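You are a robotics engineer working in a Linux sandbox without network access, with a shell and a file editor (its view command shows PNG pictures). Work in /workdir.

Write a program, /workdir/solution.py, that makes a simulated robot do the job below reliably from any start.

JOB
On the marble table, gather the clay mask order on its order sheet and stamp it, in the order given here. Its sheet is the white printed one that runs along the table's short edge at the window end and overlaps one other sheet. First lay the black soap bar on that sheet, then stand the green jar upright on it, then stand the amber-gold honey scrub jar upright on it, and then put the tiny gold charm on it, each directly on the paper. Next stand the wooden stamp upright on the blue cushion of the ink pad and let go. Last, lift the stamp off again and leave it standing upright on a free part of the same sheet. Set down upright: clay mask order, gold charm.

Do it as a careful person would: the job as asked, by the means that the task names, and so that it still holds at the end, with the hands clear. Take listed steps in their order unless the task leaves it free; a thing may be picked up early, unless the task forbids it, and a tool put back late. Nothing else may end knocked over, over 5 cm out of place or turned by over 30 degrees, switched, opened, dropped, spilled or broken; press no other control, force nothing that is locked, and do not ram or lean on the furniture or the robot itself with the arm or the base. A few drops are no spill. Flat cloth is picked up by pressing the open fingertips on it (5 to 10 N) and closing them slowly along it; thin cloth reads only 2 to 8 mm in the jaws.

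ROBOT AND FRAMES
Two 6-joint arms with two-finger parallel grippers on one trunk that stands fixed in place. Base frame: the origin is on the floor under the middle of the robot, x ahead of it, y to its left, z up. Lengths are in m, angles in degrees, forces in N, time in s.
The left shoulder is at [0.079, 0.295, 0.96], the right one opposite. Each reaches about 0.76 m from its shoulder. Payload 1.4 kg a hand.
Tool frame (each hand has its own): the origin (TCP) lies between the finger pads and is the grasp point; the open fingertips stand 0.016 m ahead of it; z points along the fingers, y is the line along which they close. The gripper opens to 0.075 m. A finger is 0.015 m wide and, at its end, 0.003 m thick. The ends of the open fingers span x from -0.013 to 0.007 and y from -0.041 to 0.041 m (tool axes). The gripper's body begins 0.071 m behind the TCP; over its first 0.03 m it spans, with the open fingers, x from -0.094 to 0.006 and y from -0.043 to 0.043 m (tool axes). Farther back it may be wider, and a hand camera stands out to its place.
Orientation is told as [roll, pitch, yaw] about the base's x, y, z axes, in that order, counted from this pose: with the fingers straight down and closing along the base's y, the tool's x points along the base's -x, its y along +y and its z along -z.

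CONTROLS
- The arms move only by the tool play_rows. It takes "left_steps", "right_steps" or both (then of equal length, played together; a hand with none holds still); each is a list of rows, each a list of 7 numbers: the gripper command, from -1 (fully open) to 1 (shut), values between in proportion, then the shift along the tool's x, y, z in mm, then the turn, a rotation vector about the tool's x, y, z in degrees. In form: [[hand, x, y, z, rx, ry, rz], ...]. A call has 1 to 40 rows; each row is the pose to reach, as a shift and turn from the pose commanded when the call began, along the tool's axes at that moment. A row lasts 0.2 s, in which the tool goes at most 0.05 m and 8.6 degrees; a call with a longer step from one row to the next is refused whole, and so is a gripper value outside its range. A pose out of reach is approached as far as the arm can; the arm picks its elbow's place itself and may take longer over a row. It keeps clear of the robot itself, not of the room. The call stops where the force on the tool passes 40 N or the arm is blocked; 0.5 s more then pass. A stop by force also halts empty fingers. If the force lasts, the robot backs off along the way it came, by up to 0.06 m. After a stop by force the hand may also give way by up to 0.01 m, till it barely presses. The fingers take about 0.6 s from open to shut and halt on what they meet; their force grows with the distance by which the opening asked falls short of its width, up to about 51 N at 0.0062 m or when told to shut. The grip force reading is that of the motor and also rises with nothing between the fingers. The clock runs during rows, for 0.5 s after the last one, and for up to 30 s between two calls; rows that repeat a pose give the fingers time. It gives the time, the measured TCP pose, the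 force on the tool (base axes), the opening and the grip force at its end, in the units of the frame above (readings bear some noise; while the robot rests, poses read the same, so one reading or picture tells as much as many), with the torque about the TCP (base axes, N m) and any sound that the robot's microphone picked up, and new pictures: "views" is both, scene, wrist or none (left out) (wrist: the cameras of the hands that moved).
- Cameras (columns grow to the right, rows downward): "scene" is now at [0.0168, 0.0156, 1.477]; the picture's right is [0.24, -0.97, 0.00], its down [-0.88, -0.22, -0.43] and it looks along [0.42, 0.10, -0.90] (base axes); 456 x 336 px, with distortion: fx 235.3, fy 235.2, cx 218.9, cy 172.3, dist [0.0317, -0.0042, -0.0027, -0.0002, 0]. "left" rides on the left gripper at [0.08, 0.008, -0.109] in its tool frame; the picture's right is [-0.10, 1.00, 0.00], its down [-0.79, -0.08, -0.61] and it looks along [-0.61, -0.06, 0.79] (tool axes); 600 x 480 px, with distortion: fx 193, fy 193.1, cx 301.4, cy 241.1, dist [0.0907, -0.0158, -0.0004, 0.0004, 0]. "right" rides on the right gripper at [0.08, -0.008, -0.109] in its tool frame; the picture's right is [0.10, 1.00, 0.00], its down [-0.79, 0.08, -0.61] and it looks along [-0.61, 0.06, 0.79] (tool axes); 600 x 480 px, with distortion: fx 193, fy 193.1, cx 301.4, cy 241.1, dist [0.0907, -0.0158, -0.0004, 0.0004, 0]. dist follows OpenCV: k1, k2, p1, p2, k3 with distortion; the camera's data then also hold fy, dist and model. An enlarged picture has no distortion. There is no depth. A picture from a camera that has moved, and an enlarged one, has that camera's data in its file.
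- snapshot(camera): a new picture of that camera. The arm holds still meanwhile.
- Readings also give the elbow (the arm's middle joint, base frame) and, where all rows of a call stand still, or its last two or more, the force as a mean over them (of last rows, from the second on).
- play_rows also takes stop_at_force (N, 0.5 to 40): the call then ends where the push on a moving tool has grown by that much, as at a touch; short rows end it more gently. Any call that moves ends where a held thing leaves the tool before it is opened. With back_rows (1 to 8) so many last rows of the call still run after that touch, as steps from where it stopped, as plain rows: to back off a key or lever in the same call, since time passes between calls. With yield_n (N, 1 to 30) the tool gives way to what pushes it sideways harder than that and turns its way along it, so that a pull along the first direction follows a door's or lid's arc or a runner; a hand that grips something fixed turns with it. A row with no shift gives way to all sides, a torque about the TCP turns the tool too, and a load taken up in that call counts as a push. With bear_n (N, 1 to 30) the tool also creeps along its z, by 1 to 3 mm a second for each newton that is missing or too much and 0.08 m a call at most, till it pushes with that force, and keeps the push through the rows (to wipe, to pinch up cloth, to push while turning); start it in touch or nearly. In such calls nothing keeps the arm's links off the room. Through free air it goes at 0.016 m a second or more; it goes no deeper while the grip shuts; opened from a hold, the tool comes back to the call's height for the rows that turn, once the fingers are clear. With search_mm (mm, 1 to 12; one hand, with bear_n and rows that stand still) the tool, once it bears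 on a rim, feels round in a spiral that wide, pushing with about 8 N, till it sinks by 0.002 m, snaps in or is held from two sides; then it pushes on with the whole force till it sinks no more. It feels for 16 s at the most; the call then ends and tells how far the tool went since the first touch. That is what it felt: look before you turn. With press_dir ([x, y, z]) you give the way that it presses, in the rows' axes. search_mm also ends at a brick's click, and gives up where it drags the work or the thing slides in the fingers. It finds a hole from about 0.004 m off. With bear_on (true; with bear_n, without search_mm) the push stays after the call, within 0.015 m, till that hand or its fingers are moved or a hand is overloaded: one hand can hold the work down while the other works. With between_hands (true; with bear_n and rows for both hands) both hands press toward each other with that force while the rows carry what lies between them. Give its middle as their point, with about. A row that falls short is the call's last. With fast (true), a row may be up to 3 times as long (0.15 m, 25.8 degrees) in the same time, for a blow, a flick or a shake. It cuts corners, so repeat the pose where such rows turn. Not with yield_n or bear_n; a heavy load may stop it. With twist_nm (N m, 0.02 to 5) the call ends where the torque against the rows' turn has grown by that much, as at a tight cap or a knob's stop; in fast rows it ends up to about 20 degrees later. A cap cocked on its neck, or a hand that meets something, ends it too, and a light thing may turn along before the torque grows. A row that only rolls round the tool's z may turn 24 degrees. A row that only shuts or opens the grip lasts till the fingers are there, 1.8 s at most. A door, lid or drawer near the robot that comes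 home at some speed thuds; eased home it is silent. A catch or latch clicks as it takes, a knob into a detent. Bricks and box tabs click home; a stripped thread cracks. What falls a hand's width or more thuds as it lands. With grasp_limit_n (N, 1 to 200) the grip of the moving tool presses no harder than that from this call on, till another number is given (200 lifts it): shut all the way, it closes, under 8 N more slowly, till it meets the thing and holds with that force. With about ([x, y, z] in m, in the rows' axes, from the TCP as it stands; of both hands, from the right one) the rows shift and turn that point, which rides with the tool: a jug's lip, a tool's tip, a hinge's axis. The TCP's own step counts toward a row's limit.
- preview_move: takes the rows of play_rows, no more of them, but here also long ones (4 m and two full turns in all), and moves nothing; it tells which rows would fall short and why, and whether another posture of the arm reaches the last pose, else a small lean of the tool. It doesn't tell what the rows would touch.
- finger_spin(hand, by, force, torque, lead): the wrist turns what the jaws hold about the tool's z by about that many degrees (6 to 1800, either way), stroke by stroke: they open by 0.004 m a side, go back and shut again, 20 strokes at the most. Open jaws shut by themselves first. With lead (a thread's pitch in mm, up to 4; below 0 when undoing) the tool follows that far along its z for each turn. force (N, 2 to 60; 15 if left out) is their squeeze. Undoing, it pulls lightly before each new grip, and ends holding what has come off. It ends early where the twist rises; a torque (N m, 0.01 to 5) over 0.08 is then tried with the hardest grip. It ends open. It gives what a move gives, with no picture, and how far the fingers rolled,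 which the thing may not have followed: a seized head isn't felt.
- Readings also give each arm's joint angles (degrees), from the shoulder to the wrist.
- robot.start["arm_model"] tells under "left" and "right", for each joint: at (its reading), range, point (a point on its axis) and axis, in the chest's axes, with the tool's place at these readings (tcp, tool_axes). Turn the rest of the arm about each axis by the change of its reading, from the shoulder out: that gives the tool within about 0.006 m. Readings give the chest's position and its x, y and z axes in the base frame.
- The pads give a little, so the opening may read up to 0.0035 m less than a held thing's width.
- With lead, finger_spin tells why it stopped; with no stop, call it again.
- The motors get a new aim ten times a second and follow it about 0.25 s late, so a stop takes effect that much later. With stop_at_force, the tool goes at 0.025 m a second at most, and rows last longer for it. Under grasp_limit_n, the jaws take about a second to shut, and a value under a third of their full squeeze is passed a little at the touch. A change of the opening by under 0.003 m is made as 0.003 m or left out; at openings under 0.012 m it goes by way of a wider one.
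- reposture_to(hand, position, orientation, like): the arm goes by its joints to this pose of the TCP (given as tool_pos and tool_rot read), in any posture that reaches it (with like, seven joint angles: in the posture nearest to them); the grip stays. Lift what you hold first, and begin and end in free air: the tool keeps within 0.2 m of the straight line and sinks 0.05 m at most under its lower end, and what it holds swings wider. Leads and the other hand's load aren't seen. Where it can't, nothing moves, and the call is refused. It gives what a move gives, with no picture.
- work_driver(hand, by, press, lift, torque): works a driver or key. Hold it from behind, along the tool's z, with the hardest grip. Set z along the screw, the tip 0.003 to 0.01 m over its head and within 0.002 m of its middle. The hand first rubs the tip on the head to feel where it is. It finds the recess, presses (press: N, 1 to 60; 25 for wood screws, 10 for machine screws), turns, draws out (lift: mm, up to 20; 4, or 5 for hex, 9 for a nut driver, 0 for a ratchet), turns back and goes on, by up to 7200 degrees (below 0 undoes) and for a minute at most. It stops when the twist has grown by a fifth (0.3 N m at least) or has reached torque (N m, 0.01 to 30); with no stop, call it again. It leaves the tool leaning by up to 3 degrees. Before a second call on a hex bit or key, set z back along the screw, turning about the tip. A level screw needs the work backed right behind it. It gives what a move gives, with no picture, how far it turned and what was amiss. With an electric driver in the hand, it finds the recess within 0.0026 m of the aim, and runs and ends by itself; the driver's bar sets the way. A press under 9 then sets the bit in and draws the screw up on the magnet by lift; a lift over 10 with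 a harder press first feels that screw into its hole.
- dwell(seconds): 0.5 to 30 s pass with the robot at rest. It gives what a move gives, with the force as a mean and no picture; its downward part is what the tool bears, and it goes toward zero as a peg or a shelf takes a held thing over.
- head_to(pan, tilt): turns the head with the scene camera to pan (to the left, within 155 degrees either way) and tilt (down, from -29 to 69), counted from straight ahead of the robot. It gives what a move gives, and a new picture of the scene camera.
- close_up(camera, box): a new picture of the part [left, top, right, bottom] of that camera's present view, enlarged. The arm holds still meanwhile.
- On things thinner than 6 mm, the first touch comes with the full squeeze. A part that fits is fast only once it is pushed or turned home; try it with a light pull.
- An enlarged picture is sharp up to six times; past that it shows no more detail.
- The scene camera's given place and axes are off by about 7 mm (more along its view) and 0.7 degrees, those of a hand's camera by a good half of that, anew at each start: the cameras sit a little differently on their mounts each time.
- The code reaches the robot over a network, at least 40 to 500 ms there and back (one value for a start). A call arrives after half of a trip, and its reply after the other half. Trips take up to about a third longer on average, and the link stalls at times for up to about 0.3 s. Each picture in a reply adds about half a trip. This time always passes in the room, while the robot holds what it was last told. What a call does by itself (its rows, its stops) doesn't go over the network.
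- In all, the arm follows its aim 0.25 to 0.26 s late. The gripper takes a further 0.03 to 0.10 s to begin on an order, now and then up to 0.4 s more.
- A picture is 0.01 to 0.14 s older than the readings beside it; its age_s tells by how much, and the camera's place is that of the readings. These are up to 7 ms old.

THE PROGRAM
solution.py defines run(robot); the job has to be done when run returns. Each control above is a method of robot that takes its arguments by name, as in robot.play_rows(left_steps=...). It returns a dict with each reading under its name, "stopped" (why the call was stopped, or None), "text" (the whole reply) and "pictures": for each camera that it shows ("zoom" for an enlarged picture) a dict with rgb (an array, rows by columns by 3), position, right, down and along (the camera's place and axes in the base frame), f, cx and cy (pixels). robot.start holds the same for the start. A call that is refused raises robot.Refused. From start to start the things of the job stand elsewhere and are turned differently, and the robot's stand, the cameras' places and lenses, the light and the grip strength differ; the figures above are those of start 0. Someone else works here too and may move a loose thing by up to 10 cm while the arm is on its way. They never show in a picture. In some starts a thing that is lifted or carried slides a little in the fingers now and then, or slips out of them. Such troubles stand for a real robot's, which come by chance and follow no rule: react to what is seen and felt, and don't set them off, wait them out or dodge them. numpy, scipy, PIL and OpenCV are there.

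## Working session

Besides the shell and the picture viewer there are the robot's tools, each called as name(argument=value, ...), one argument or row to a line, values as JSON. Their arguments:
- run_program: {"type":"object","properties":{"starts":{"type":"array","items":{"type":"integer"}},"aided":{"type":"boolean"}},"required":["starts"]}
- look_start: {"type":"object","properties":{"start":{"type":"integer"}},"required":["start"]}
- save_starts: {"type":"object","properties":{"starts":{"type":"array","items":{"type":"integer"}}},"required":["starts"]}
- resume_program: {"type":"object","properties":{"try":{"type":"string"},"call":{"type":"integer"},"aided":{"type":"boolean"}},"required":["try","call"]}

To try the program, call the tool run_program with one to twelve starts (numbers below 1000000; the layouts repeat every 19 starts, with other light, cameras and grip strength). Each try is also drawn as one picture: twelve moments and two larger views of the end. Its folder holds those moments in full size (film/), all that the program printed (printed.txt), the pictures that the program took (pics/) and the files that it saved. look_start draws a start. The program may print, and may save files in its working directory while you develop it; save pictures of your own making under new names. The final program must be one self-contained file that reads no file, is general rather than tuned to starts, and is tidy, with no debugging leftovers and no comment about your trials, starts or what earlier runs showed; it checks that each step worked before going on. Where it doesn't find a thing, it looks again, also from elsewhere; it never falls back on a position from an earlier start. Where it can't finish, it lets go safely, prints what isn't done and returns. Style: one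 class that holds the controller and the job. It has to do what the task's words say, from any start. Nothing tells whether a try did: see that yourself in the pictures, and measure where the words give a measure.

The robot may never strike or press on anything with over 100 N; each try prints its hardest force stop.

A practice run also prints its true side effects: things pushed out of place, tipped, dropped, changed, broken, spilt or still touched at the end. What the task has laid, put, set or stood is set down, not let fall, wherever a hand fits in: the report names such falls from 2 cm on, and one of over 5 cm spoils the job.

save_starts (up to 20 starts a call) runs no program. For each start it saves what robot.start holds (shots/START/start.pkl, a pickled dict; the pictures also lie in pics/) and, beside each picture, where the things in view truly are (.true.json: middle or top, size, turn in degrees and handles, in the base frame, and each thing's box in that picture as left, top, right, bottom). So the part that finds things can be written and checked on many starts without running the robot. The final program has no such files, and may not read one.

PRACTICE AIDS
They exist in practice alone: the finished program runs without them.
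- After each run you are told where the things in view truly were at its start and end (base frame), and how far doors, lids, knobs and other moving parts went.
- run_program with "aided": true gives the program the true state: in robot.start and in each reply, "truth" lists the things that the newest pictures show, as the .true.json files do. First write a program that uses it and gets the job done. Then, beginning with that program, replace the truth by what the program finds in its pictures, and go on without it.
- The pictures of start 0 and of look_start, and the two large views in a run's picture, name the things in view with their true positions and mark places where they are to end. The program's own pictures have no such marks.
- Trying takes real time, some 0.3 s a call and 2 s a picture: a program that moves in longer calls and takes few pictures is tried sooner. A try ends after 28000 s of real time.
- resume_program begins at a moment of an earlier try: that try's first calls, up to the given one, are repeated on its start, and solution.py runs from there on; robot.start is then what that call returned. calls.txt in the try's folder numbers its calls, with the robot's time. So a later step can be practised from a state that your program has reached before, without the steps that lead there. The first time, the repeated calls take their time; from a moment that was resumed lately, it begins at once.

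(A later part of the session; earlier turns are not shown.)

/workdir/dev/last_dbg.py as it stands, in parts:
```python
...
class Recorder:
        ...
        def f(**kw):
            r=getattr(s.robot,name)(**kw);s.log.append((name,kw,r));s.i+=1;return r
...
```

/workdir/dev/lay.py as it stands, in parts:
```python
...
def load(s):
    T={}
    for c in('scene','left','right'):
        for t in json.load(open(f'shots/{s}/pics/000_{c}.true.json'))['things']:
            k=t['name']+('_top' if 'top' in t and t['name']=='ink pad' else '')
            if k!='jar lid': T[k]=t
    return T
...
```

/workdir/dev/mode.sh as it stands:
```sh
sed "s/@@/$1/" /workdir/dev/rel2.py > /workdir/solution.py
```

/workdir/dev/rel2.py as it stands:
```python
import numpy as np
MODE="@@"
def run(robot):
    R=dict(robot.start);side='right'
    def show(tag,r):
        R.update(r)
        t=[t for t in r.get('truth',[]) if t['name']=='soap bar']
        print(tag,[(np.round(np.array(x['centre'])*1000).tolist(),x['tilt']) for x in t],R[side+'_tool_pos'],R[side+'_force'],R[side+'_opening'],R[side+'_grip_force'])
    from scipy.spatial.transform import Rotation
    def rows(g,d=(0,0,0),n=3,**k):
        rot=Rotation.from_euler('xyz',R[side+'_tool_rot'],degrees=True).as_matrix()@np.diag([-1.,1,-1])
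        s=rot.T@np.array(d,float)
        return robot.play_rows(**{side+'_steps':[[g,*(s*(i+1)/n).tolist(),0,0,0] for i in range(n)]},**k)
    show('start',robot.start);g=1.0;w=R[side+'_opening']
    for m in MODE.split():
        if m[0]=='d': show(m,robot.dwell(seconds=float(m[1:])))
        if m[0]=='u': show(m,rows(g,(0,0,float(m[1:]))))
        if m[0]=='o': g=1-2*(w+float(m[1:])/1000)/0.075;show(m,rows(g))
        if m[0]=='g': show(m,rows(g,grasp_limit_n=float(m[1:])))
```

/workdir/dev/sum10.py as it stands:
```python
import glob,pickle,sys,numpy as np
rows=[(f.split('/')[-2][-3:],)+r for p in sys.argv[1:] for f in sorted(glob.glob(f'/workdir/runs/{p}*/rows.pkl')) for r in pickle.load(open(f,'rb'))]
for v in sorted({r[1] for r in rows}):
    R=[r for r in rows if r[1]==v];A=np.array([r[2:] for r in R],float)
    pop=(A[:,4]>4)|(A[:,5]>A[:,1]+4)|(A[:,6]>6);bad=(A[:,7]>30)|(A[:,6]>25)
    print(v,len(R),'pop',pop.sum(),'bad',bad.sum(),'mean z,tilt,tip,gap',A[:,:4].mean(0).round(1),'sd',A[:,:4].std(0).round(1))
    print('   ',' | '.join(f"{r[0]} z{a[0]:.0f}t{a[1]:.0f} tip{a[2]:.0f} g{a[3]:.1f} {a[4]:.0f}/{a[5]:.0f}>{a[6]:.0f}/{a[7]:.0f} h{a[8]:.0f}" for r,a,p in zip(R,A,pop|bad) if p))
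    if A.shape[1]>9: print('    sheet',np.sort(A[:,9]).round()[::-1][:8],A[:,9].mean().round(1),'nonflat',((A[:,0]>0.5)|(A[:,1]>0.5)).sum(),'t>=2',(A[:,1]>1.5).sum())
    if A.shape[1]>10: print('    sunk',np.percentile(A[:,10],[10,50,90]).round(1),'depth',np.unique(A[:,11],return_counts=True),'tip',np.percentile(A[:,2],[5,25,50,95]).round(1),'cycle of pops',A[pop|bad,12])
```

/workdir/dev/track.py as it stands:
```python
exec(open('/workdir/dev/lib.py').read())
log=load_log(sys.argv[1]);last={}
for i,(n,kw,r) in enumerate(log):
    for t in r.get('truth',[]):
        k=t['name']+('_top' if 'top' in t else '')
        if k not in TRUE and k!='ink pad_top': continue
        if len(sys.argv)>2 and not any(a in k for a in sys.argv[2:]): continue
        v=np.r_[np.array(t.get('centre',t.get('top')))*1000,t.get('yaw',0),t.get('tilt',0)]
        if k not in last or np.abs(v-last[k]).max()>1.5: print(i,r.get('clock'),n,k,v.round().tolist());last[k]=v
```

run_program(
  starts=[224,231,235,221,222,226,227,228,229,230,232,234],
  aided=true,
)

```text
start 224: the program ran to its end; ended at 314 s after 145 calls; force stops 0; side effects: soap bar tipped; soap bar was let fall 3 cm into its place; picture: runs/078_start224/film.png
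truly, at the start (base frame, m): soap bar middle [0.692, -0.232, 0.772], turned -114.0 degrees; clay mask order sheet middle [0.634, 0.021, 0.76], its own corners [[0.607, 0.201, 0.76], [0.455, 0.055, 0.76], [0.662, -0.159, 0.76], [0.813, -0.013, 0.76]], 100% lying open; clay mask jar middle [0.53, -0.092, 0.784], turned -135.0 degrees; scrub jar middle [0.467, -0.028, 0.786], turned -135.0 degrees; rubber stamp middle [0.448, 0.248, 0.798], turned -1.0 degrees; ink pad top [0.343, 0.102, 0.774], turned -9.0 degrees; ink pad middle [0.349, 0.138, 0.768], turned -9.0 degrees; jar lid middle [0.467, -0.028, 0.809], turned -135.0 degrees; jar lid middle [0.527, 0.336, 0.807], turned -120.0 degrees; cream jar middle [0.527, 0.336, 0.785], turned -120.0 degrees; jar lid middle [0.53, -0.092, 0.805], turned -135.0 degrees
truly, at the end (base frame, m): soap bar middle [0.714, -0.03, 0.772], turned -93.0 degrees; clay mask order sheet middle [0.624, 0.057, 0.76], its own corners [[0.624, 0.239, 0.76], [0.453, 0.117, 0.76], [0.624, -0.125, 0.76], [0.796, -0.004, 0.76]], 100% lying open; clay mask jar middle [0.53, -0.092, 0.784], turned -135.0 degrees; scrub jar middle [0.467, -0.028, 0.786], turned -135.0 degrees; small gold charm middle [0.614, -0.201, 0.769], turned 81.0 degrees; rubber stamp middle [0.448, 0.248, 0.798], turned -1.0 degrees; ink pad top [0.343, 0.102, 0.774], turned -9.0 degrees; jar lid middle [0.527, 0.336, 0.807], turned -120.0 degrees; cream jar middle [0.527, 0.336, 0.785], turned -120.0 degrees
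4

start 231: the program ran to its end; ended at 654 s after 299 calls; force stops 0; side effects: none; picture: runs/078_start231/film.png
truly, at the start (base frame, m): soap bar middle [0.72, -0.178, 0.772], turned 8.0 degrees; clay mask order sheet middle [0.634, 0.092, 0.76], its own corners [[0.607, 0.272, 0.76], [0.455, 0.126, 0.76], [0.662, -0.088, 0.76], [0.813, 0.058, 0.76]], 100% lying open; clay mask jar middle [0.53, -0.021, 0.784], turned -135.0 degrees; scrub jar middle [0.467, 0.043, 0.786], turned -135.0 degrees; small gold charm middle [0.629, -0.113, 0.769], turned -108.0 degrees; rubber stamp middle [0.449, 0.303, 0.798], turned 62.0 degrees; ink pad top [0.371, 0.23, 0.774], turned -145.0 degrees; ink pad middle [0.392, 0.201, 0.768], turned -145.0 degrees; jar lid middle [0.467, 0.043, 0.809], turned -135.0 degrees; jar lid middle [0.527, 0.407, 0.807], turned -120.0 degrees; cream jar middle [0.527, 0.407, 0.785], turned -120.0 degrees; jar lid middle [0.53, -0.021, 0.805], turned -135.0 degrees
truly, at the end (base frame, m): soap bar middle [0.65, 0.013, 0.772], turned 52.0 degrees; clay mask order sheet middle [0.62, 0.107, 0.76], its own corners [[0.58, 0.284, 0.76], [0.44, 0.128, 0.76], [0.661, -0.07, 0.76], [0.801, 0.087, 0.76]], 100% lying open; clay mask jar middle [0.53, -0.021, 0.784], turned -135.0 degrees; scrub jar middle [0.467, 0.043, 0.786], turned -135.0 degrees; small gold charm middle [0.629, -0.113, 0.769], turned -108.0 degrees; rubber stamp middle [0.449, 0.303, 0.798], turned 62.0 degrees; ink pad top [0.369, 0.232, 0.774], turned -144.0 degrees; jar lid middle [0.527, 0.407, 0.807], turned -120.0 degrees; cream jar middle [0.527, 0.407, 0.785], turned -120.0 degrees; ink pad middle [0.39, 0.203, 0.768], turned -144.0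 degrees
14

start 235: the program ran to its end; ended at 441 s after 218 calls; force stops 0; side effects: soap bar tipped; picture: runs/078_start235/film.png
truly, at the start (base frame, m): soap bar middle [0.506, -0.24, 0.772], turned -39.0 degrees; clay mask order sheet middle [0.663, 0.016, 0.76], its own corners [[0.771, 0.163, 0.76], [0.561, 0.167, 0.76], [0.555, -0.13, 0.76], [0.765, -0.134, 0.76]], 100% lying open; clay mask jar middle [0.51, 0.01, 0.784], turned 180.0 degrees; scrub jar middle [0.51, 0.1, 0.786], turned 180.0 degrees; small gold charm middle [0.514, -0.124, 0.769], turned 69.0 degrees; rubber stamp middle [0.663, 0.288, 0.798], turned -142.0 degrees; ink pad top [0.519, 0.244, 0.774], turned -10.0 degrees; jar lid middle [0.51, 0.1, 0.809], turned 180.0 degrees; jar lid middle [0.51, 0.01, 0.805], turned 180.0 degrees; ink pad middle [0.525, 0.28, 0.768], turned -10.0 degrees
truly, at the end (base frame, m): soap bar middle [0.623, -0.092, 0.788], turned 7.0 degrees; clay mask order sheet middle [0.644, 0.002, 0.76], its own corners [[0.742, 0.155, 0.76], [0.532, 0.145, 0.76], [0.546, -0.151, 0.76], [0.756, -0.142, 0.76]], 100% lying open; clay mask jar middle [0.51, 0.01, 0.784], turned 180.0 degrees; scrub jar middle [0.51, 0.1, 0.786], turned 180.0 degrees; small gold charm middle [0.514, -0.124, 0.769], turned 69.0 degrees; rubber stamp middle [0.663, 0.288, 0.798], turned -142.0 degrees; ink pad top [0.519, 0.244, 0.774], turned -10.0 degrees
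9

start 221: the program ran to its end; ended at 627 s after 284 calls; force stops 0; side effects: none; picture: runs/078_start221/film.png
truly, at the start (base frame, m): soap bar middle [0.712, -0.252, 0.772], turned 60.0 degrees; clay mask order sheet middle [0.599, 0.056, 0.76], its own corners [[0.571, 0.236, 0.76], [0.42, 0.09, 0.76], [0.626, -0.123, 0.76], [0.777, 0.022, 0.76]], 100% lying open; clay mask jar middle [0.495, -0.057, 0.784], turned -135.0 degrees; scrub jar middle [0.431, 0.007, 0.786], turned -135.0 degrees; rubber stamp middle [0.448, 0.255, 0.798], turned -92.0 degrees; ink pad top [0.349, 0.146, 0.774], turned -135.0 degrees; ink pad middle [0.374, 0.12, 0.768], turned -135.0 degrees; jar lid middle [0.431, 0.007, 0.809], turned -135.0 degrees; jar lid middle [0.495, -0.057, 0.805], turned -135.0 degrees; jar lid middle [0.491, 0.371, 0.807], turned -120.0 degrees; cream jar middle [0.491, 0.371, 0.785], turned -120.0 degrees
truly, at the end (base frame, m): soap bar middle [0.637, -0.01, 0.772], turned 49.0 degrees; clay mask order sheet middle [0.575, 0.084, 0.76], its own corners [[0.553, 0.264, 0.76], [0.398, 0.123, 0.76], [0.597, -0.097, 0.76], [0.753, 0.045, 0.76]], 100% lying open; clay mask jar middle [0.495, -0.057, 0.784], turned -135.0 degrees; scrub jar middle [0.431, 0.007, 0.786], turned -135.0 degrees; small gold charm middle [0.576, -0.153, 0.769], turned 102.0 degrees; rubber stamp middle [0.448, 0.255, 0.798], turned -92.0 degrees; ink pad top [0.347, 0.151, 0.774], turned -130.0 degrees; jar lid middle [0.491, 0.371, 0.807], turned -120.0 degrees; cream jar middle [0.491, 0.371, 0.785], turned -120.0 degrees
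14

start 222: the program ran to its end; ended at 203 s after 96 calls; force stops 0; side effects: soap bar tipped; picture: runs/078_start222/film.png
truly, at the start (base frame, m): soap bar middle [0.638, -0.256, 0.772], turned -93.0 degrees; clay mask order sheet middle [0.563, 0.021, 0.76], its own corners [[0.536, 0.201, 0.76], [0.385, 0.055, 0.76], [0.591, -0.159, 0.76], [0.742, -0.013, 0.76]], 100% lying open; clay mask jar middle [0.46, -0.092, 0.784], turned -135.0 degrees; scrub jar middle [0.396, -0.028, 0.786], turned -135.0 degrees; small gold charm middle [0.542, -0.151, 0.769], turned 60.0 degrees; rubber stamp middle [0.432, 0.158, 0.798], turned -120.0 degrees; ink pad top [0.32, 0.086, 0.774], turned 50.0 degrees; ink pad middle [0.292, 0.109, 0.768], turned 50.0 degrees; jar lid middle [0.396, -0.028, 0.809], turned -135.0 degrees; jar lid middle [0.456, 0.336, 0.807], turned -120.0 degrees; jar lid middle [0.46, -0.092, 0.805], turned -135.0 degrees; cream jar middle [0.456, 0.336, 0.785], turned -120.0 degrees
truly, at the end (base frame, m): soap bar middle [0.571, -0.009, 0.788], turned -135.0 degrees; clay mask order sheet middle [0.563, 0.023, 0.76], its own corners [[0.537, 0.203, 0.76], [0.385, 0.058, 0.76], [0.59, -0.157, 0.76], [0.742, -0.012, 0.76]], 100% lying open; clay mask jar middle [0.46, -0.092, 0.784], turned -135.0 degrees; scrub jar middle [0.396, -0.028, 0.786], turned -135.0 degrees; small gold charm middle [0.542, -0.151, 0.769], turned 60.0 degrees; rubber stamp middle [0.432, 0.158, 0.798], turned -120.0 degrees; ink pad top [0.32, 0.086, 0.774], turned 50.0 degrees; jar lid middle [0.456, 0.336, 0.807], turned -120.0 degrees; cream jar middle [0.456, 0.336, 0.785], turned -120.0 degrees
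! w 4 (right hand): the held thing left the tool; the commanded pose is now the measured one
2

start 226: the program ran to its end; ended at 404 s after 190 calls; force stops 0; side effects: none; picture: runs/078_start226/film.png
truly, at the start (base frame, m): soap bar middle [0.671, -0.217, 0.772], turned 64.0 degrees; clay mask order sheet middle [0.563, 0.092, 0.76], its own corners [[0.536, 0.272, 0.76], [0.385, 0.126, 0.76], [0.591, -0.088, 0.76], [0.742, 0.058, 0.76]], 100% lying open; clay mask jar middle [0.46, -0.021, 0.784], turned -135.0 degrees; scrub jar middle [0.396, 0.043, 0.786], turned -135.0 degrees; small gold charm middle [0.525, -0.097, 0.769], turned 46.0 degrees; rubber stamp middle [0.403, 0.303, 0.798], turned -22.0 degrees; ink pad top [0.283, 0.21, 0.774], turned -46.0 degrees; jar lid middle [0.396, 0.043, 0.809], turned -135.0 degrees; ink pad middle [0.309, 0.235, 0.768], turned -46.0 degrees; jar lid middle [0.46, -0.021, 0.805], turned -135.0 degrees; jar lid middle [0.456, 0.407, 0.807], turned -120.0 degrees; cream jar middle [0.456, 0.407, 0.785], turned -120.0 degrees
truly, at the end (base frame, m): soap bar middle [0.502, 0.076, 0.772], turned 39.0 degrees; clay mask order sheet middle [0.54, 0.085, 0.76], its own corners [[0.512, 0.264, 0.76], [0.361, 0.117, 0.76], [0.569, -0.095, 0.76], [0.719, 0.052, 0.76]], 100% lying open; clay mask jar middle [0.46, -0.021, 0.784], turned -135.0 degrees; scrub jar middle [0.396, 0.043, 0.786], turned -135.0 degrees; small gold charm middle [0.525, -0.097, 0.769], turned 46.0 degrees; rubber stamp middle [0.403, 0.303, 0.798], turned -22.0 degrees; ink pad top [0.283, 0.21, 0.774], turned -46.0 degrees; jar lid middle [0.456, 0.407, 0.807], turned -120.0 degrees; cream jar middle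 [0.456, 0.407, 0.785], turned -120.0 degrees; ink pad middle [0.309, 0.235, 0.768], turned -46.0 degrees
! the right arm didn't get there: out of reach
! the right arm didn't get there: out of reach
! the right arm didn't get there: out of reach
Setback: the right arm didn't get there: out of reach.
2

start 227: the program ran to its end; ended at 739 s after 335 calls; force stops 0; side effects: none; picture: runs/078_start227/film.png
truly, at the start (base frame, m): soap bar middle [0.528, -0.204, 0.772], turned -104.0 degrees; clay mask order sheet middle [0.663, 0.016, 0.76], its own corners [[0.771, 0.163, 0.76], [0.561, 0.167, 0.76], [0.555, -0.13, 0.76], [0.765, -0.134, 0.76]], 100% lying open; clay mask jar middle [0.51, 0.01, 0.784], turned 180.0 degrees; scrub jar middle [0.51, 0.1, 0.786], turned 180.0 degrees; small gold charm middle [0.546, -0.103, 0.769], turned -133.0 degrees; rubber stamp middle [0.661, 0.315, 0.798], turned 21.0 degrees; ink pad top [0.5, 0.292, 0.774], turned -89.0 degrees; jar lid middle [0.51, 0.1, 0.809], turned 180.0 degrees; ink pad middle [0.536, 0.293, 0.768], turned -89.0 degrees; jar lid middle [0.51, 0.01, 0.805], turned 180.0 degrees
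truly, at the end (base frame, m): soap bar middle [0.619, -0.033, 0.772], turned -107.0 degrees; clay mask order sheet middle [0.67, 0.017, 0.76], its own corners [[0.78, 0.162, 0.76], [0.57, 0.168, 0.76], [0.561, -0.129, 0.76], [0.771, -0.135, 0.76]], 100% lying open; clay mask jar middle [0.51, 0.01, 0.784], turned 180.0 degrees; scrub jar middle [0.51, 0.1, 0.786], turned 180.0 degrees; small gold charm middle [0.544, -0.103, 0.769], turned -133.0 degrees; rubber stamp middle [0.661, 0.315, 0.798], turned 21.0 degrees; ink pad top [0.5, 0.292, 0.774], turned -89.0 degrees; ink pad middle [0.536, 0.293, 0.768], turned -89.0 degrees
! the right arm didn't get there: out of reach
Setback: the right arm didn't get there: out of reach.
13

start 228: the program ran to its end; ended at 563 s after 243 calls; force stops 0; side effects: soap bar tipped; picture: runs/078_start228/film.png
truly, at the start (base frame, m): soap bar middle [0.608, -0.16, 0.772], turned -173.0 degrees; clay mask order sheet middle [0.563, 0.092, 0.76], its own corners [[0.536, 0.272, 0.76], [0.385, 0.126, 0.76], [0.591, -0.088, 0.76], [0.742, 0.058, 0.76]], 100% lying open; clay mask jar middle [0.46, -0.021, 0.784], turned -135.0 degrees; scrub jar middle [0.396, 0.043, 0.786], turned -135.0 degrees; small gold charm middle [0.663, -0.045, 0.769], turned -175.0 degrees; rubber stamp middle [0.45, 0.252, 0.798], turned -35.0 degrees; ink pad top [0.347, 0.137, 0.774], turned 53.0 degrees; ink pad middle [0.318, 0.158, 0.768], turned 53.0 degrees; jar lid middle [0.46, -0.021, 0.805], turned -135.0 degrees; jar lid middle [0.396, 0.043, 0.809], turned -135.0 degrees; jar lid middle [0.456, 0.407, 0.807], turned -120.0 degrees; cream jar middle [0.456, 0.407, 0.785], turned -120.0 degrees
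truly, at the end (base frame, m): soap bar middle [0.478, 0.113, 0.788], turned -174.0 degrees; clay mask order sheet middle [0.562, 0.085, 0.76], its own corners [[0.528, 0.264, 0.76], [0.382, 0.113, 0.76], [0.597, -0.093, 0.76], [0.742, 0.058, 0.76]], 100% lying open; clay mask jar middle [0.46, -0.021, 0.784], turned -135.0 degrees; scrub jar middle [0.396, 0.043, 0.786], turned -135.0 degrees; small gold charm middle [0.663, -0.045, 0.769], turned -175.0 degrees; rubber stamp middle [0.45, 0.252, 0.798], turned -35.0 degrees; ink pad top [0.347, 0.137, 0.774], turned 53.0 degrees; jar lid middle [0.456, 0.407, 0.807], turned -120.0 degrees; cream jar middle [0.456, 0.407, 0.785], turned -120.0 degrees; ink pad middle [0.318, 0.158, 0.768], turned 53.0 degrees
11

start 229: the program ran to its end; ended at 640 s after 288 calls; force stops 0; side effects: none; picture: runs/078_start229/film.png
truly, at the start (base frame, m): soap bar middle [0.74, -0.298, 0.772], turned -162.0 degrees; clay mask order sheet middle [0.634, 0.021, 0.76], its own corners [[0.607, 0.201, 0.76], [0.455, 0.055, 0.76], [0.662, -0.159, 0.76], [0.813, -0.013, 0.76]], 100% lying open; clay mask jar middle [0.53, -0.092, 0.784], turned -135.0 degrees; scrub jar middle [0.467, -0.028, 0.786], turned -135.0 degrees; rubber stamp middle [0.494, 0.236, 0.798], turned 134.0 degrees; ink pad top [0.351, 0.147, 0.774], turned -87.0 degrees; ink pad middle [0.387, 0.149, 0.768], turned -87.0 degrees; jar lid middle [0.467, -0.028, 0.809], turned -135.0 degrees; jar lid middle [0.527, 0.336, 0.807], turned -120.0 degrees; cream jar middle [0.527, 0.336, 0.785], turned -120.0 degrees; jar lid middle [0.53, -0.092, 0.805], turned -135.0 degrees
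truly, at the end (base frame, m): soap bar middle [0.655, -0.064, 0.772], turned -145.0 degrees; clay mask order sheet middle [0.625, 0.05, 0.76], its own corners [[0.608, 0.231, 0.76], [0.449, 0.095, 0.76], [0.641, -0.131, 0.76], [0.801, 0.005, 0.76]], 100% lying open; clay mask jar middle [0.53, -0.092, 0.784], turned -135.0 degrees; scrub jar middle [0.467, -0.028, 0.786], turned -135.0 degrees; small gold charm middle [0.598, -0.166, 0.769], turned 145.0 degrees; rubber stamp middle [0.494, 0.236, 0.798], turned 134.0 degrees; ink pad top [0.348, 0.149, 0.774], turned -86.0 degrees; jar lid middle [0.527, 0.336, 0.807], turned -120.0 degrees; cream jar middle [0.527, 0.336, 0.785], turned -120.0 degrees; ink pad middle [0.384, 0.152, 0.768], turned -86.0 degrees
14

start 230: the program ran to its end; ended at 643 s after 315 calls; force stops 0; side effects: none; picture: runs/078_start230/film.png
truly, at the start (base frame, m): soap bar middle [0.664, -0.206, 0.772], turned -65.0 degrees; clay mask order sheet middle [0.599, 0.056, 0.76], its own corners [[0.571, 0.236, 0.76], [0.42, 0.09, 0.76], [0.626, -0.123, 0.76], [0.777, 0.022, 0.76]], 100% lying open; clay mask jar middle [0.495, -0.057, 0.784], turned -135.0 degrees; scrub jar middle [0.431, 0.007, 0.786], turned -135.0 degrees; small gold charm middle [0.573, -0.12, 0.769], turned 159.0 degrees; rubber stamp middle [0.467, 0.273, 0.798], turned -117.0 degrees; ink pad top [0.335, 0.133, 0.774], turned -139.0 degrees; ink pad middle [0.359, 0.106, 0.768], turned -139.0 degrees; jar lid middle [0.431, 0.007, 0.809], turned -135.0 degrees; jar lid middle [0.495, -0.057, 0.805], turned -135.0 degrees; jar lid middle [0.491, 0.371, 0.807], turned -120.0 degrees; cream jar middle [0.491, 0.371, 0.785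], turned -120.0 degrees
truly, at the end (base frame, m): soap bar middle [0.571, 0.021, 0.772], turned -45.0 degrees; clay mask order sheet middle [0.597, 0.026, 0.76], its own corners [[0.585, 0.208, 0.76], [0.422, 0.076, 0.76], [0.609, -0.155, 0.76], [0.772, -0.023, 0.76]], 100% lying open; clay mask jar middle [0.495, -0.057, 0.784], turned -135.0 degrees; scrub jar middle [0.431, 0.007, 0.786], turned -135.0 degrees; rubber stamp middle [0.467, 0.273, 0.798], turned -117.0 degrees; ink pad top [0.337, 0.13, 0.774], turned -142.0 degrees; jar lid middle [0.491, 0.371, 0.807], turned -120.0 degrees; cream jar middle [0.491, 0.371, 0.785], turned -120.0 degrees
14

start 232: the program ran to its end; ended at 721 s after 311 calls; force stops 0; side effects: none; picture: runs/078_start232/film.png
truly, at the start (base frame, m): soap bar middle [0.655, -0.261, 0.772], turned 16.0 degrees; clay mask order sheet middle [0.599, -0.014, 0.76], its own corners [[0.571, 0.165, 0.76], [0.42, 0.02, 0.76], [0.626, -0.194, 0.76], [0.777, -0.048, 0.76]], 100% lying open; clay mask jar middle [0.495, -0.127, 0.784], turned -135.0 degrees; scrub jar middle [0.431, -0.064, 0.786], turned -135.0 degrees; small gold charm middle [0.591, -0.211, 0.769], turned 27.0 degrees; rubber stamp middle [0.44, 0.136, 0.798], turned 131.0 degrees; ink pad top [0.286, 0.147, 0.774], turned -149.0 degrees; ink pad middle [0.304, 0.116, 0.768], turned -149.0 degrees; jar lid middle [0.431, -0.064, 0.809], turned -135.0 degrees; jar lid middle [0.495, -0.127, 0.805], turned -135.0 degrees; jar lid middle [0.491, 0.301, 0.807], turned -120.0 degrees; cream jar middle [0.491, 0.301, 0.785], turned -120.0 degrees
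truly, at the end (base frame, m): soap bar middle [0.59, -0.1, 0.772], turned 133.0 degrees; clay mask order sheet middle [0.578, -0.03, 0.76], its own corners [[0.557, 0.151, 0.76], [0.401, 0.011, 0.76], [0.599, -0.21, 0.76], [0.755, -0.07, 0.76]], 100% lying open; clay mask jar middle [0.495, -0.128, 0.784], turned -136.0 degrees; scrub jar middle [0.431, -0.064, 0.786], turned -135.0 degrees; small gold charm middle [0.591, -0.211, 0.769], turned 27.0 degrees; rubber stamp middle [0.44, 0.136, 0.798], turned 131.0 degrees; ink pad top [0.286, 0.147, 0.774], turned -149.0 degrees; jar lid middle [0.491, 0.301, 0.807], turned -120.0 degrees; cream jar middle [0.491, 0.301, 0.785], turned -120.0 degrees; ink pad middle [0.304, 0.116, 0.768], turned -149.0 degrees
! the left arm didn't get there: out of reach
13

start 234: the program ran to its end; ended at 676 s after 326 calls; force stops 0; side effects: soap bar tipped; picture: runs/078_start234/film.png
truly, at the start (base frame, m): soap bar middle [0.651, -0.211, 0.772], turned 15.0 degrees; clay mask order sheet middle [0.599, 0.056, 0.76], its own corners [[0.571, 0.236, 0.76], [0.42, 0.09, 0.76], [0.626, -0.123, 0.76], [0.777, 0.022, 0.76]], 100% lying open; clay mask jar middle [0.495, -0.057, 0.784], turned -135.0 degrees; scrub jar middle [0.431, 0.007, 0.786], turned -135.0 degrees; small gold charm middle [0.57, -0.116, 0.769], turned 100.0 degrees; rubber stamp middle [0.455, 0.203, 0.798], turned -85.0 degrees; ink pad top [0.331, 0.151, 0.774], turned -146.0 degrees; ink pad middle [0.351, 0.121, 0.768], turned -146.0 degrees; jar lid middle [0.431, 0.007, 0.809], turned -135.0 degrees; jar lid middle [0.491, 0.371, 0.807], turned -120.0 degrees; cream jar middle [0.491, 0.371, 0.785], turned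 -120.0 degrees; jar lid middle [0.495, -0.057, 0.805], turned -135.0 degrees
truly, at the end (base frame, m): soap bar middle [0.632, -0.055, 0.772], turned -130.0 degrees; clay mask order sheet middle [0.6, 0.044, 0.76], its own corners [[0.57, 0.223, 0.76], [0.421, 0.075, 0.76], [0.63, -0.136, 0.76], [0.779, 0.012, 0.76]], 100% lying open; clay mask jar middle [0.495, -0.057, 0.784], turned -135.0 degrees; scrub jar middle [0.431, 0.007, 0.786], turned -135.0 degrees; small gold charm middle [0.57, -0.116, 0.769], turned 100.0 degrees; rubber stamp middle [0.455, 0.203, 0.798], turned -85.0 degrees; ink pad top [0.331, 0.15, 0.774], turned -147.0 degrees; jar lid middle [0.491, 0.371, 0.807], turned -120.0 degrees; cream jar middle [0.491, 0.371, 0.785], turned -120.0 degrees
! the right arm didn't get there: out of reach
Setback: the right arm didn't get there: out of reach.
13
```

```bash
cd /workdir; python3 dev/sum10.py 078
```

```text
P 64 pop 9 bad 4 mean z,tilt,tip,gap [0.6 0.8 7.9 3.1] sd [0.7 1.  3.4 0.8]
    221 z0t0 tip12 g3.1 18/44>4/180 h53 | 226 z0t0 tip4 g3.3 6/0>6/0 h31 | 227 z1t2 tip10 g2.8 30/38>26/178 h43 | 227 z1t2 tip6 g1.7 8/0>8/2 h47 | 228 z1t2 tip15 g1.0 14/0>14/2 h32 | 228 z1t1 tip8 g3.7 19/90>19/89 h28 | 230 z1t2 tip6 g4.2 5/0>6/2 h39 | 232 z0t0 tip5 g3.4 15/32>9/180 h40 | 235 z1t2 tip12 g3.0 7/0>7/2 h34
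    sheet [14. 13. 12. 12. 10. 10.  9.  9.] 3.9 nonflat 31 t>=2 14
    sunk [0.3 0.9 2.8] depth (array([6.]), array([64])) tip [ 1.3  5.7  7.9 12.9] cycle of pops [ 6.  1.  4.  6.  4. 10.  5.  6.  3.]
Q 59 pop 8 bad 5 mean z,tilt,tip,gap [0.4 0.6 3.3 3.4] sd [0.9 1.  3.7 0.9]
    221 z5t5 tip7 g3.9 5/0>5/5 h53 | 221 z2t2 tip5 g4.3 23/34>21/178 h52 | 222 z0t0 tip3 g3.4 34/90>34/90 h29 | 224 z1t1 tip-1 g5.4 88/0>87/179 h52 | 227 z0t0 tip3 g4.9 10/18>57/180 h45 | 230 z0t0 tip3 g4.6 5/0>6/0 h40 | 230 z0t0 tip11 g4.2 6/0>7/0 h41 | 234 z2t1 tip2 g5.6 34/61>44/179 h38
    sheet [22. 19. 17. 12. 12. 12. 11.  9.] 5.0 nonflat 23 t>=2 7
    sunk [2.2 3.8 7.3] depth (array([ 8., 14., 20., 26.]), array([ 9, 11, 14, 25])) tip [-1.5 -0.1  3.2  9.4] cycle of pops [ 7. 13.  1.  3.  7.  4.  6.  7.]
```

```bash
cd /workdir && python3 - <<'E'
import glob,pickle,numpy as np
rows=[(f.split('/')[-2][-3:],)+r for p in ('076','078') for f in sorted(glob.glob(f'/workdir/runs/{p}*/rows.pkl')) for r in pickle.load(open(f,'rb'))]
A=np.array([r[2:12] for r in rows],float)
pop=(A[:,4]>4)|(A[:,5]>A[:,1]+4)|(A[:,6]>6);bad=(A[:,7]>30)|(A[:,6]>25)
print('sheet of bad',np.sort(A[bad,9]).round(1));print('all pct',np.percentile(A[:,9],[10,25,50,75,90]).round(1))
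for name,c,edges in (('sheet',9,[0,1.1,2.1,4,8,99]),('tilt',1,[0,.5,1.5,2.5,99]),('tip',2,[-9,1,4,7,10,99]),('hand',8,[0,30,38,45,60]),('gap',3,[0,2.5,3.2,4,9])):
    print(name,[(f"{a}-{b}",int(bad[m].sum()),int(m.sum())) for a,b in zip(edges,edges[1:]) for m in [(A[:,c]>=a)&(A[:,c]<b)]])
E
python3 - <<'E'
import pickle
log=pickle.load(open('/workdir/runs/074_start223/log.pkl','rb'))
for t in log[0][2]['truth']:
    if t['name'] in('soap bar','clay mask order sheet','rubber stamp'): print({k:v for k,v in t.items() if k!='box'})
E
```

```text
sheet of bad [ 1.   1.4  1.4  2.2  2.2  3.2  3.2  3.6  4.   4.5  8.2 10.4 14.  21.6]
all pct [ 1.   1.4  3.1  6.1 10.4]
sheet [('0-1.1', 1, 36), ('1.1-2.1', 2, 29), ('2.1-4', 5, 42), ('4-8', 2, 43), ('8-99', 4, 32)]
tilt [('0-0.5', 7, 102), ('0.5-1.5', 4, 49), ('1.5-2.5', 3, 19), ('2.5-99', 0, 12)]
tip [('-9-1', 4, 35), ('1-4', 4, 36), ('4-7', 2, 47), ('7-10', 2, 38), ('10-99', 2, 26)]
hand [('0-30', 2, 7), ('30-38', 1, 29), ('38-45', 5, 55), ('45-60', 6, 91)]
gap [('0-2.5', 0, 21), ('2.5-3.2', 3, 69), ('3.2-4', 6, 59), ('4-9', 5, 33)]
{'name': 'soap bar', 'centre': [0.69, -0.313, 0.772], 'size': [0.08, 0.055, 0.024], 'yaw': 134.0, 'tilt': 0, 'foot_top_z': [0.76, 0.784]}
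{'name': 'clay mask order sheet', 'centre': [0.599, -0.014, 0.76], 'corners': [[0.626, -0.194, 0.76], [0.777, -0.048, 0.76], [0.571, 0.165, 0.76], [0.42, 0.02, 0.76]], 'top_z': 0.76, 'own_corners': [[0.571, 0.165, 0.76], [0.42, 0.02, 0.76], [0.626, -0.194, 0.76], [0.777, -0.048, 0.76]], 'lies_open': 1.0}
{'name': 'rubber stamp', 'centre': [0.416, 0.25, 0.798], 'size': [0.062, 0.029, 0.077], 'yaw': 125.0, 'tilt': 0, 'foot_top_z': [0.76, 0.837]}
```

```bash
cd /workdir && python3 dev/track.py 074_start234 soap | head; sh dev/mode.sh "g1 d3 d10 d20"
```

```text
0 0.0 start soap bar [651.0, -211.0, 772.0, 15.0, 0.0]
38 75.9 play_rows soap bar [649.0, -210.0, 792.0, 15.0, 1.0]
39 79.1 play_rows soap bar [628.0, -50.0, 788.0, 39.0, 1.0]
41 80.8 play_rows soap bar [631.0, -46.0, 784.0, 40.0, 0.0]
42 82.2 play_rows soap bar [628.0, -45.0, 773.0, 41.0, 1.0]
46 98.3 dwell soap bar [628.0, -47.0, 772.0, 42.0, 0.0]
```

```bash
cd /workdir; ls; ls src dev; wc -l src/*.py; cat dev/build.py; cat dev/mode.sh
```

```text
dev
pics
runs
shots
solution.py
src
src_bak1
src_bak2
src_bak3
src_bak4
src_bak5
src_bak6
src_bak7
src_bak8
start0
v
dev:
bad1.pkl
bad2.pkl
base.py
brief.sh
build.py
camerr.py
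charmlog.sh
crop.py
cropat.py
dbg.py
drops.py
e1.py
e2.py
e3.py
e4.py
e5.py
e6.py
err19.pkl
err4.pkl
err7.pkl
exp.py
exp10.py
exp11.py
exp12.py
exp13.py
exp2.py
exp3.py
exp4.py
exp5.py
exp6.py
exp7.py
exp8.py
exp9.py
expo.py
expsum.py
feas.py
held1.pkl
held2.pkl
held_053_start200.pkl
held_053_start201.pkl
held_053_start202.pkl
held_053_start203.pkl
held_053_start204.pkl
held_053_start205.pkl
held_053_start206.pkl
held_053_start207.pkl
held_053_start208.pkl
held_053_start209.pkl
inhand.py
judge.py
kin0.py
last_dbg.py
lay.py
lib.py
map_008_start1.pkl
map_008_start11.pkl
map_008_start12.pkl
map_008_start15.pkl
map_008_start19.pkl
map_008_start7.pkl
mode.sh
mont.py
ov.py
rec.py
rel.py
rel2.py
rep.py
rep2.py
sheet.py
sheetstat.py
slip.py
soapstat.py
states.pkl
states.py
sub.py
sum10.py
t1.py
t10.py
t11.py
t12.py
t13.py
t14.py
t15.py
t16.py
t17.py
t2.py
t3.py
t4.py
t5.py
t6.py
t7.py
t8.py
t9.py
tips.py
track.py
truths.pkl
worlds.py
x_creep.py
x_drop.py
x_search.py
x_slack.py
x_soap.py
x_soap2.py
x_soap3.py

src:
10_head.py
20_shapes.py
30_vision.py
40_find.py
45_hand.py
50_plan.py
60_job.py
   73 src/10_head.py
  102 src/20_shapes.py
  258 src/30_vision.py
  172 src/40_find.py
  117 src/45_hand.py
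  185 src/50_plan.py
  566 src/60_job.py
 1473 total
"python3 dev/build.py [extra files]  -> solution.py"
import glob,sys
s=''.join(open(f).read() for f in sorted(glob.glob('/workdir/src/[0-9]*.py')))
for f in sys.argv[1:]: s+='\n\n'+open('/workdir/dev/'+f).read()
open('/workdir/solution.py','w').write(s);compile(s,'solution.py','exec');print(len(s.splitlines()),'lines')
sed "s/@@/$1/" /workdir/dev/rel2.py > /workdir/solution.py
```

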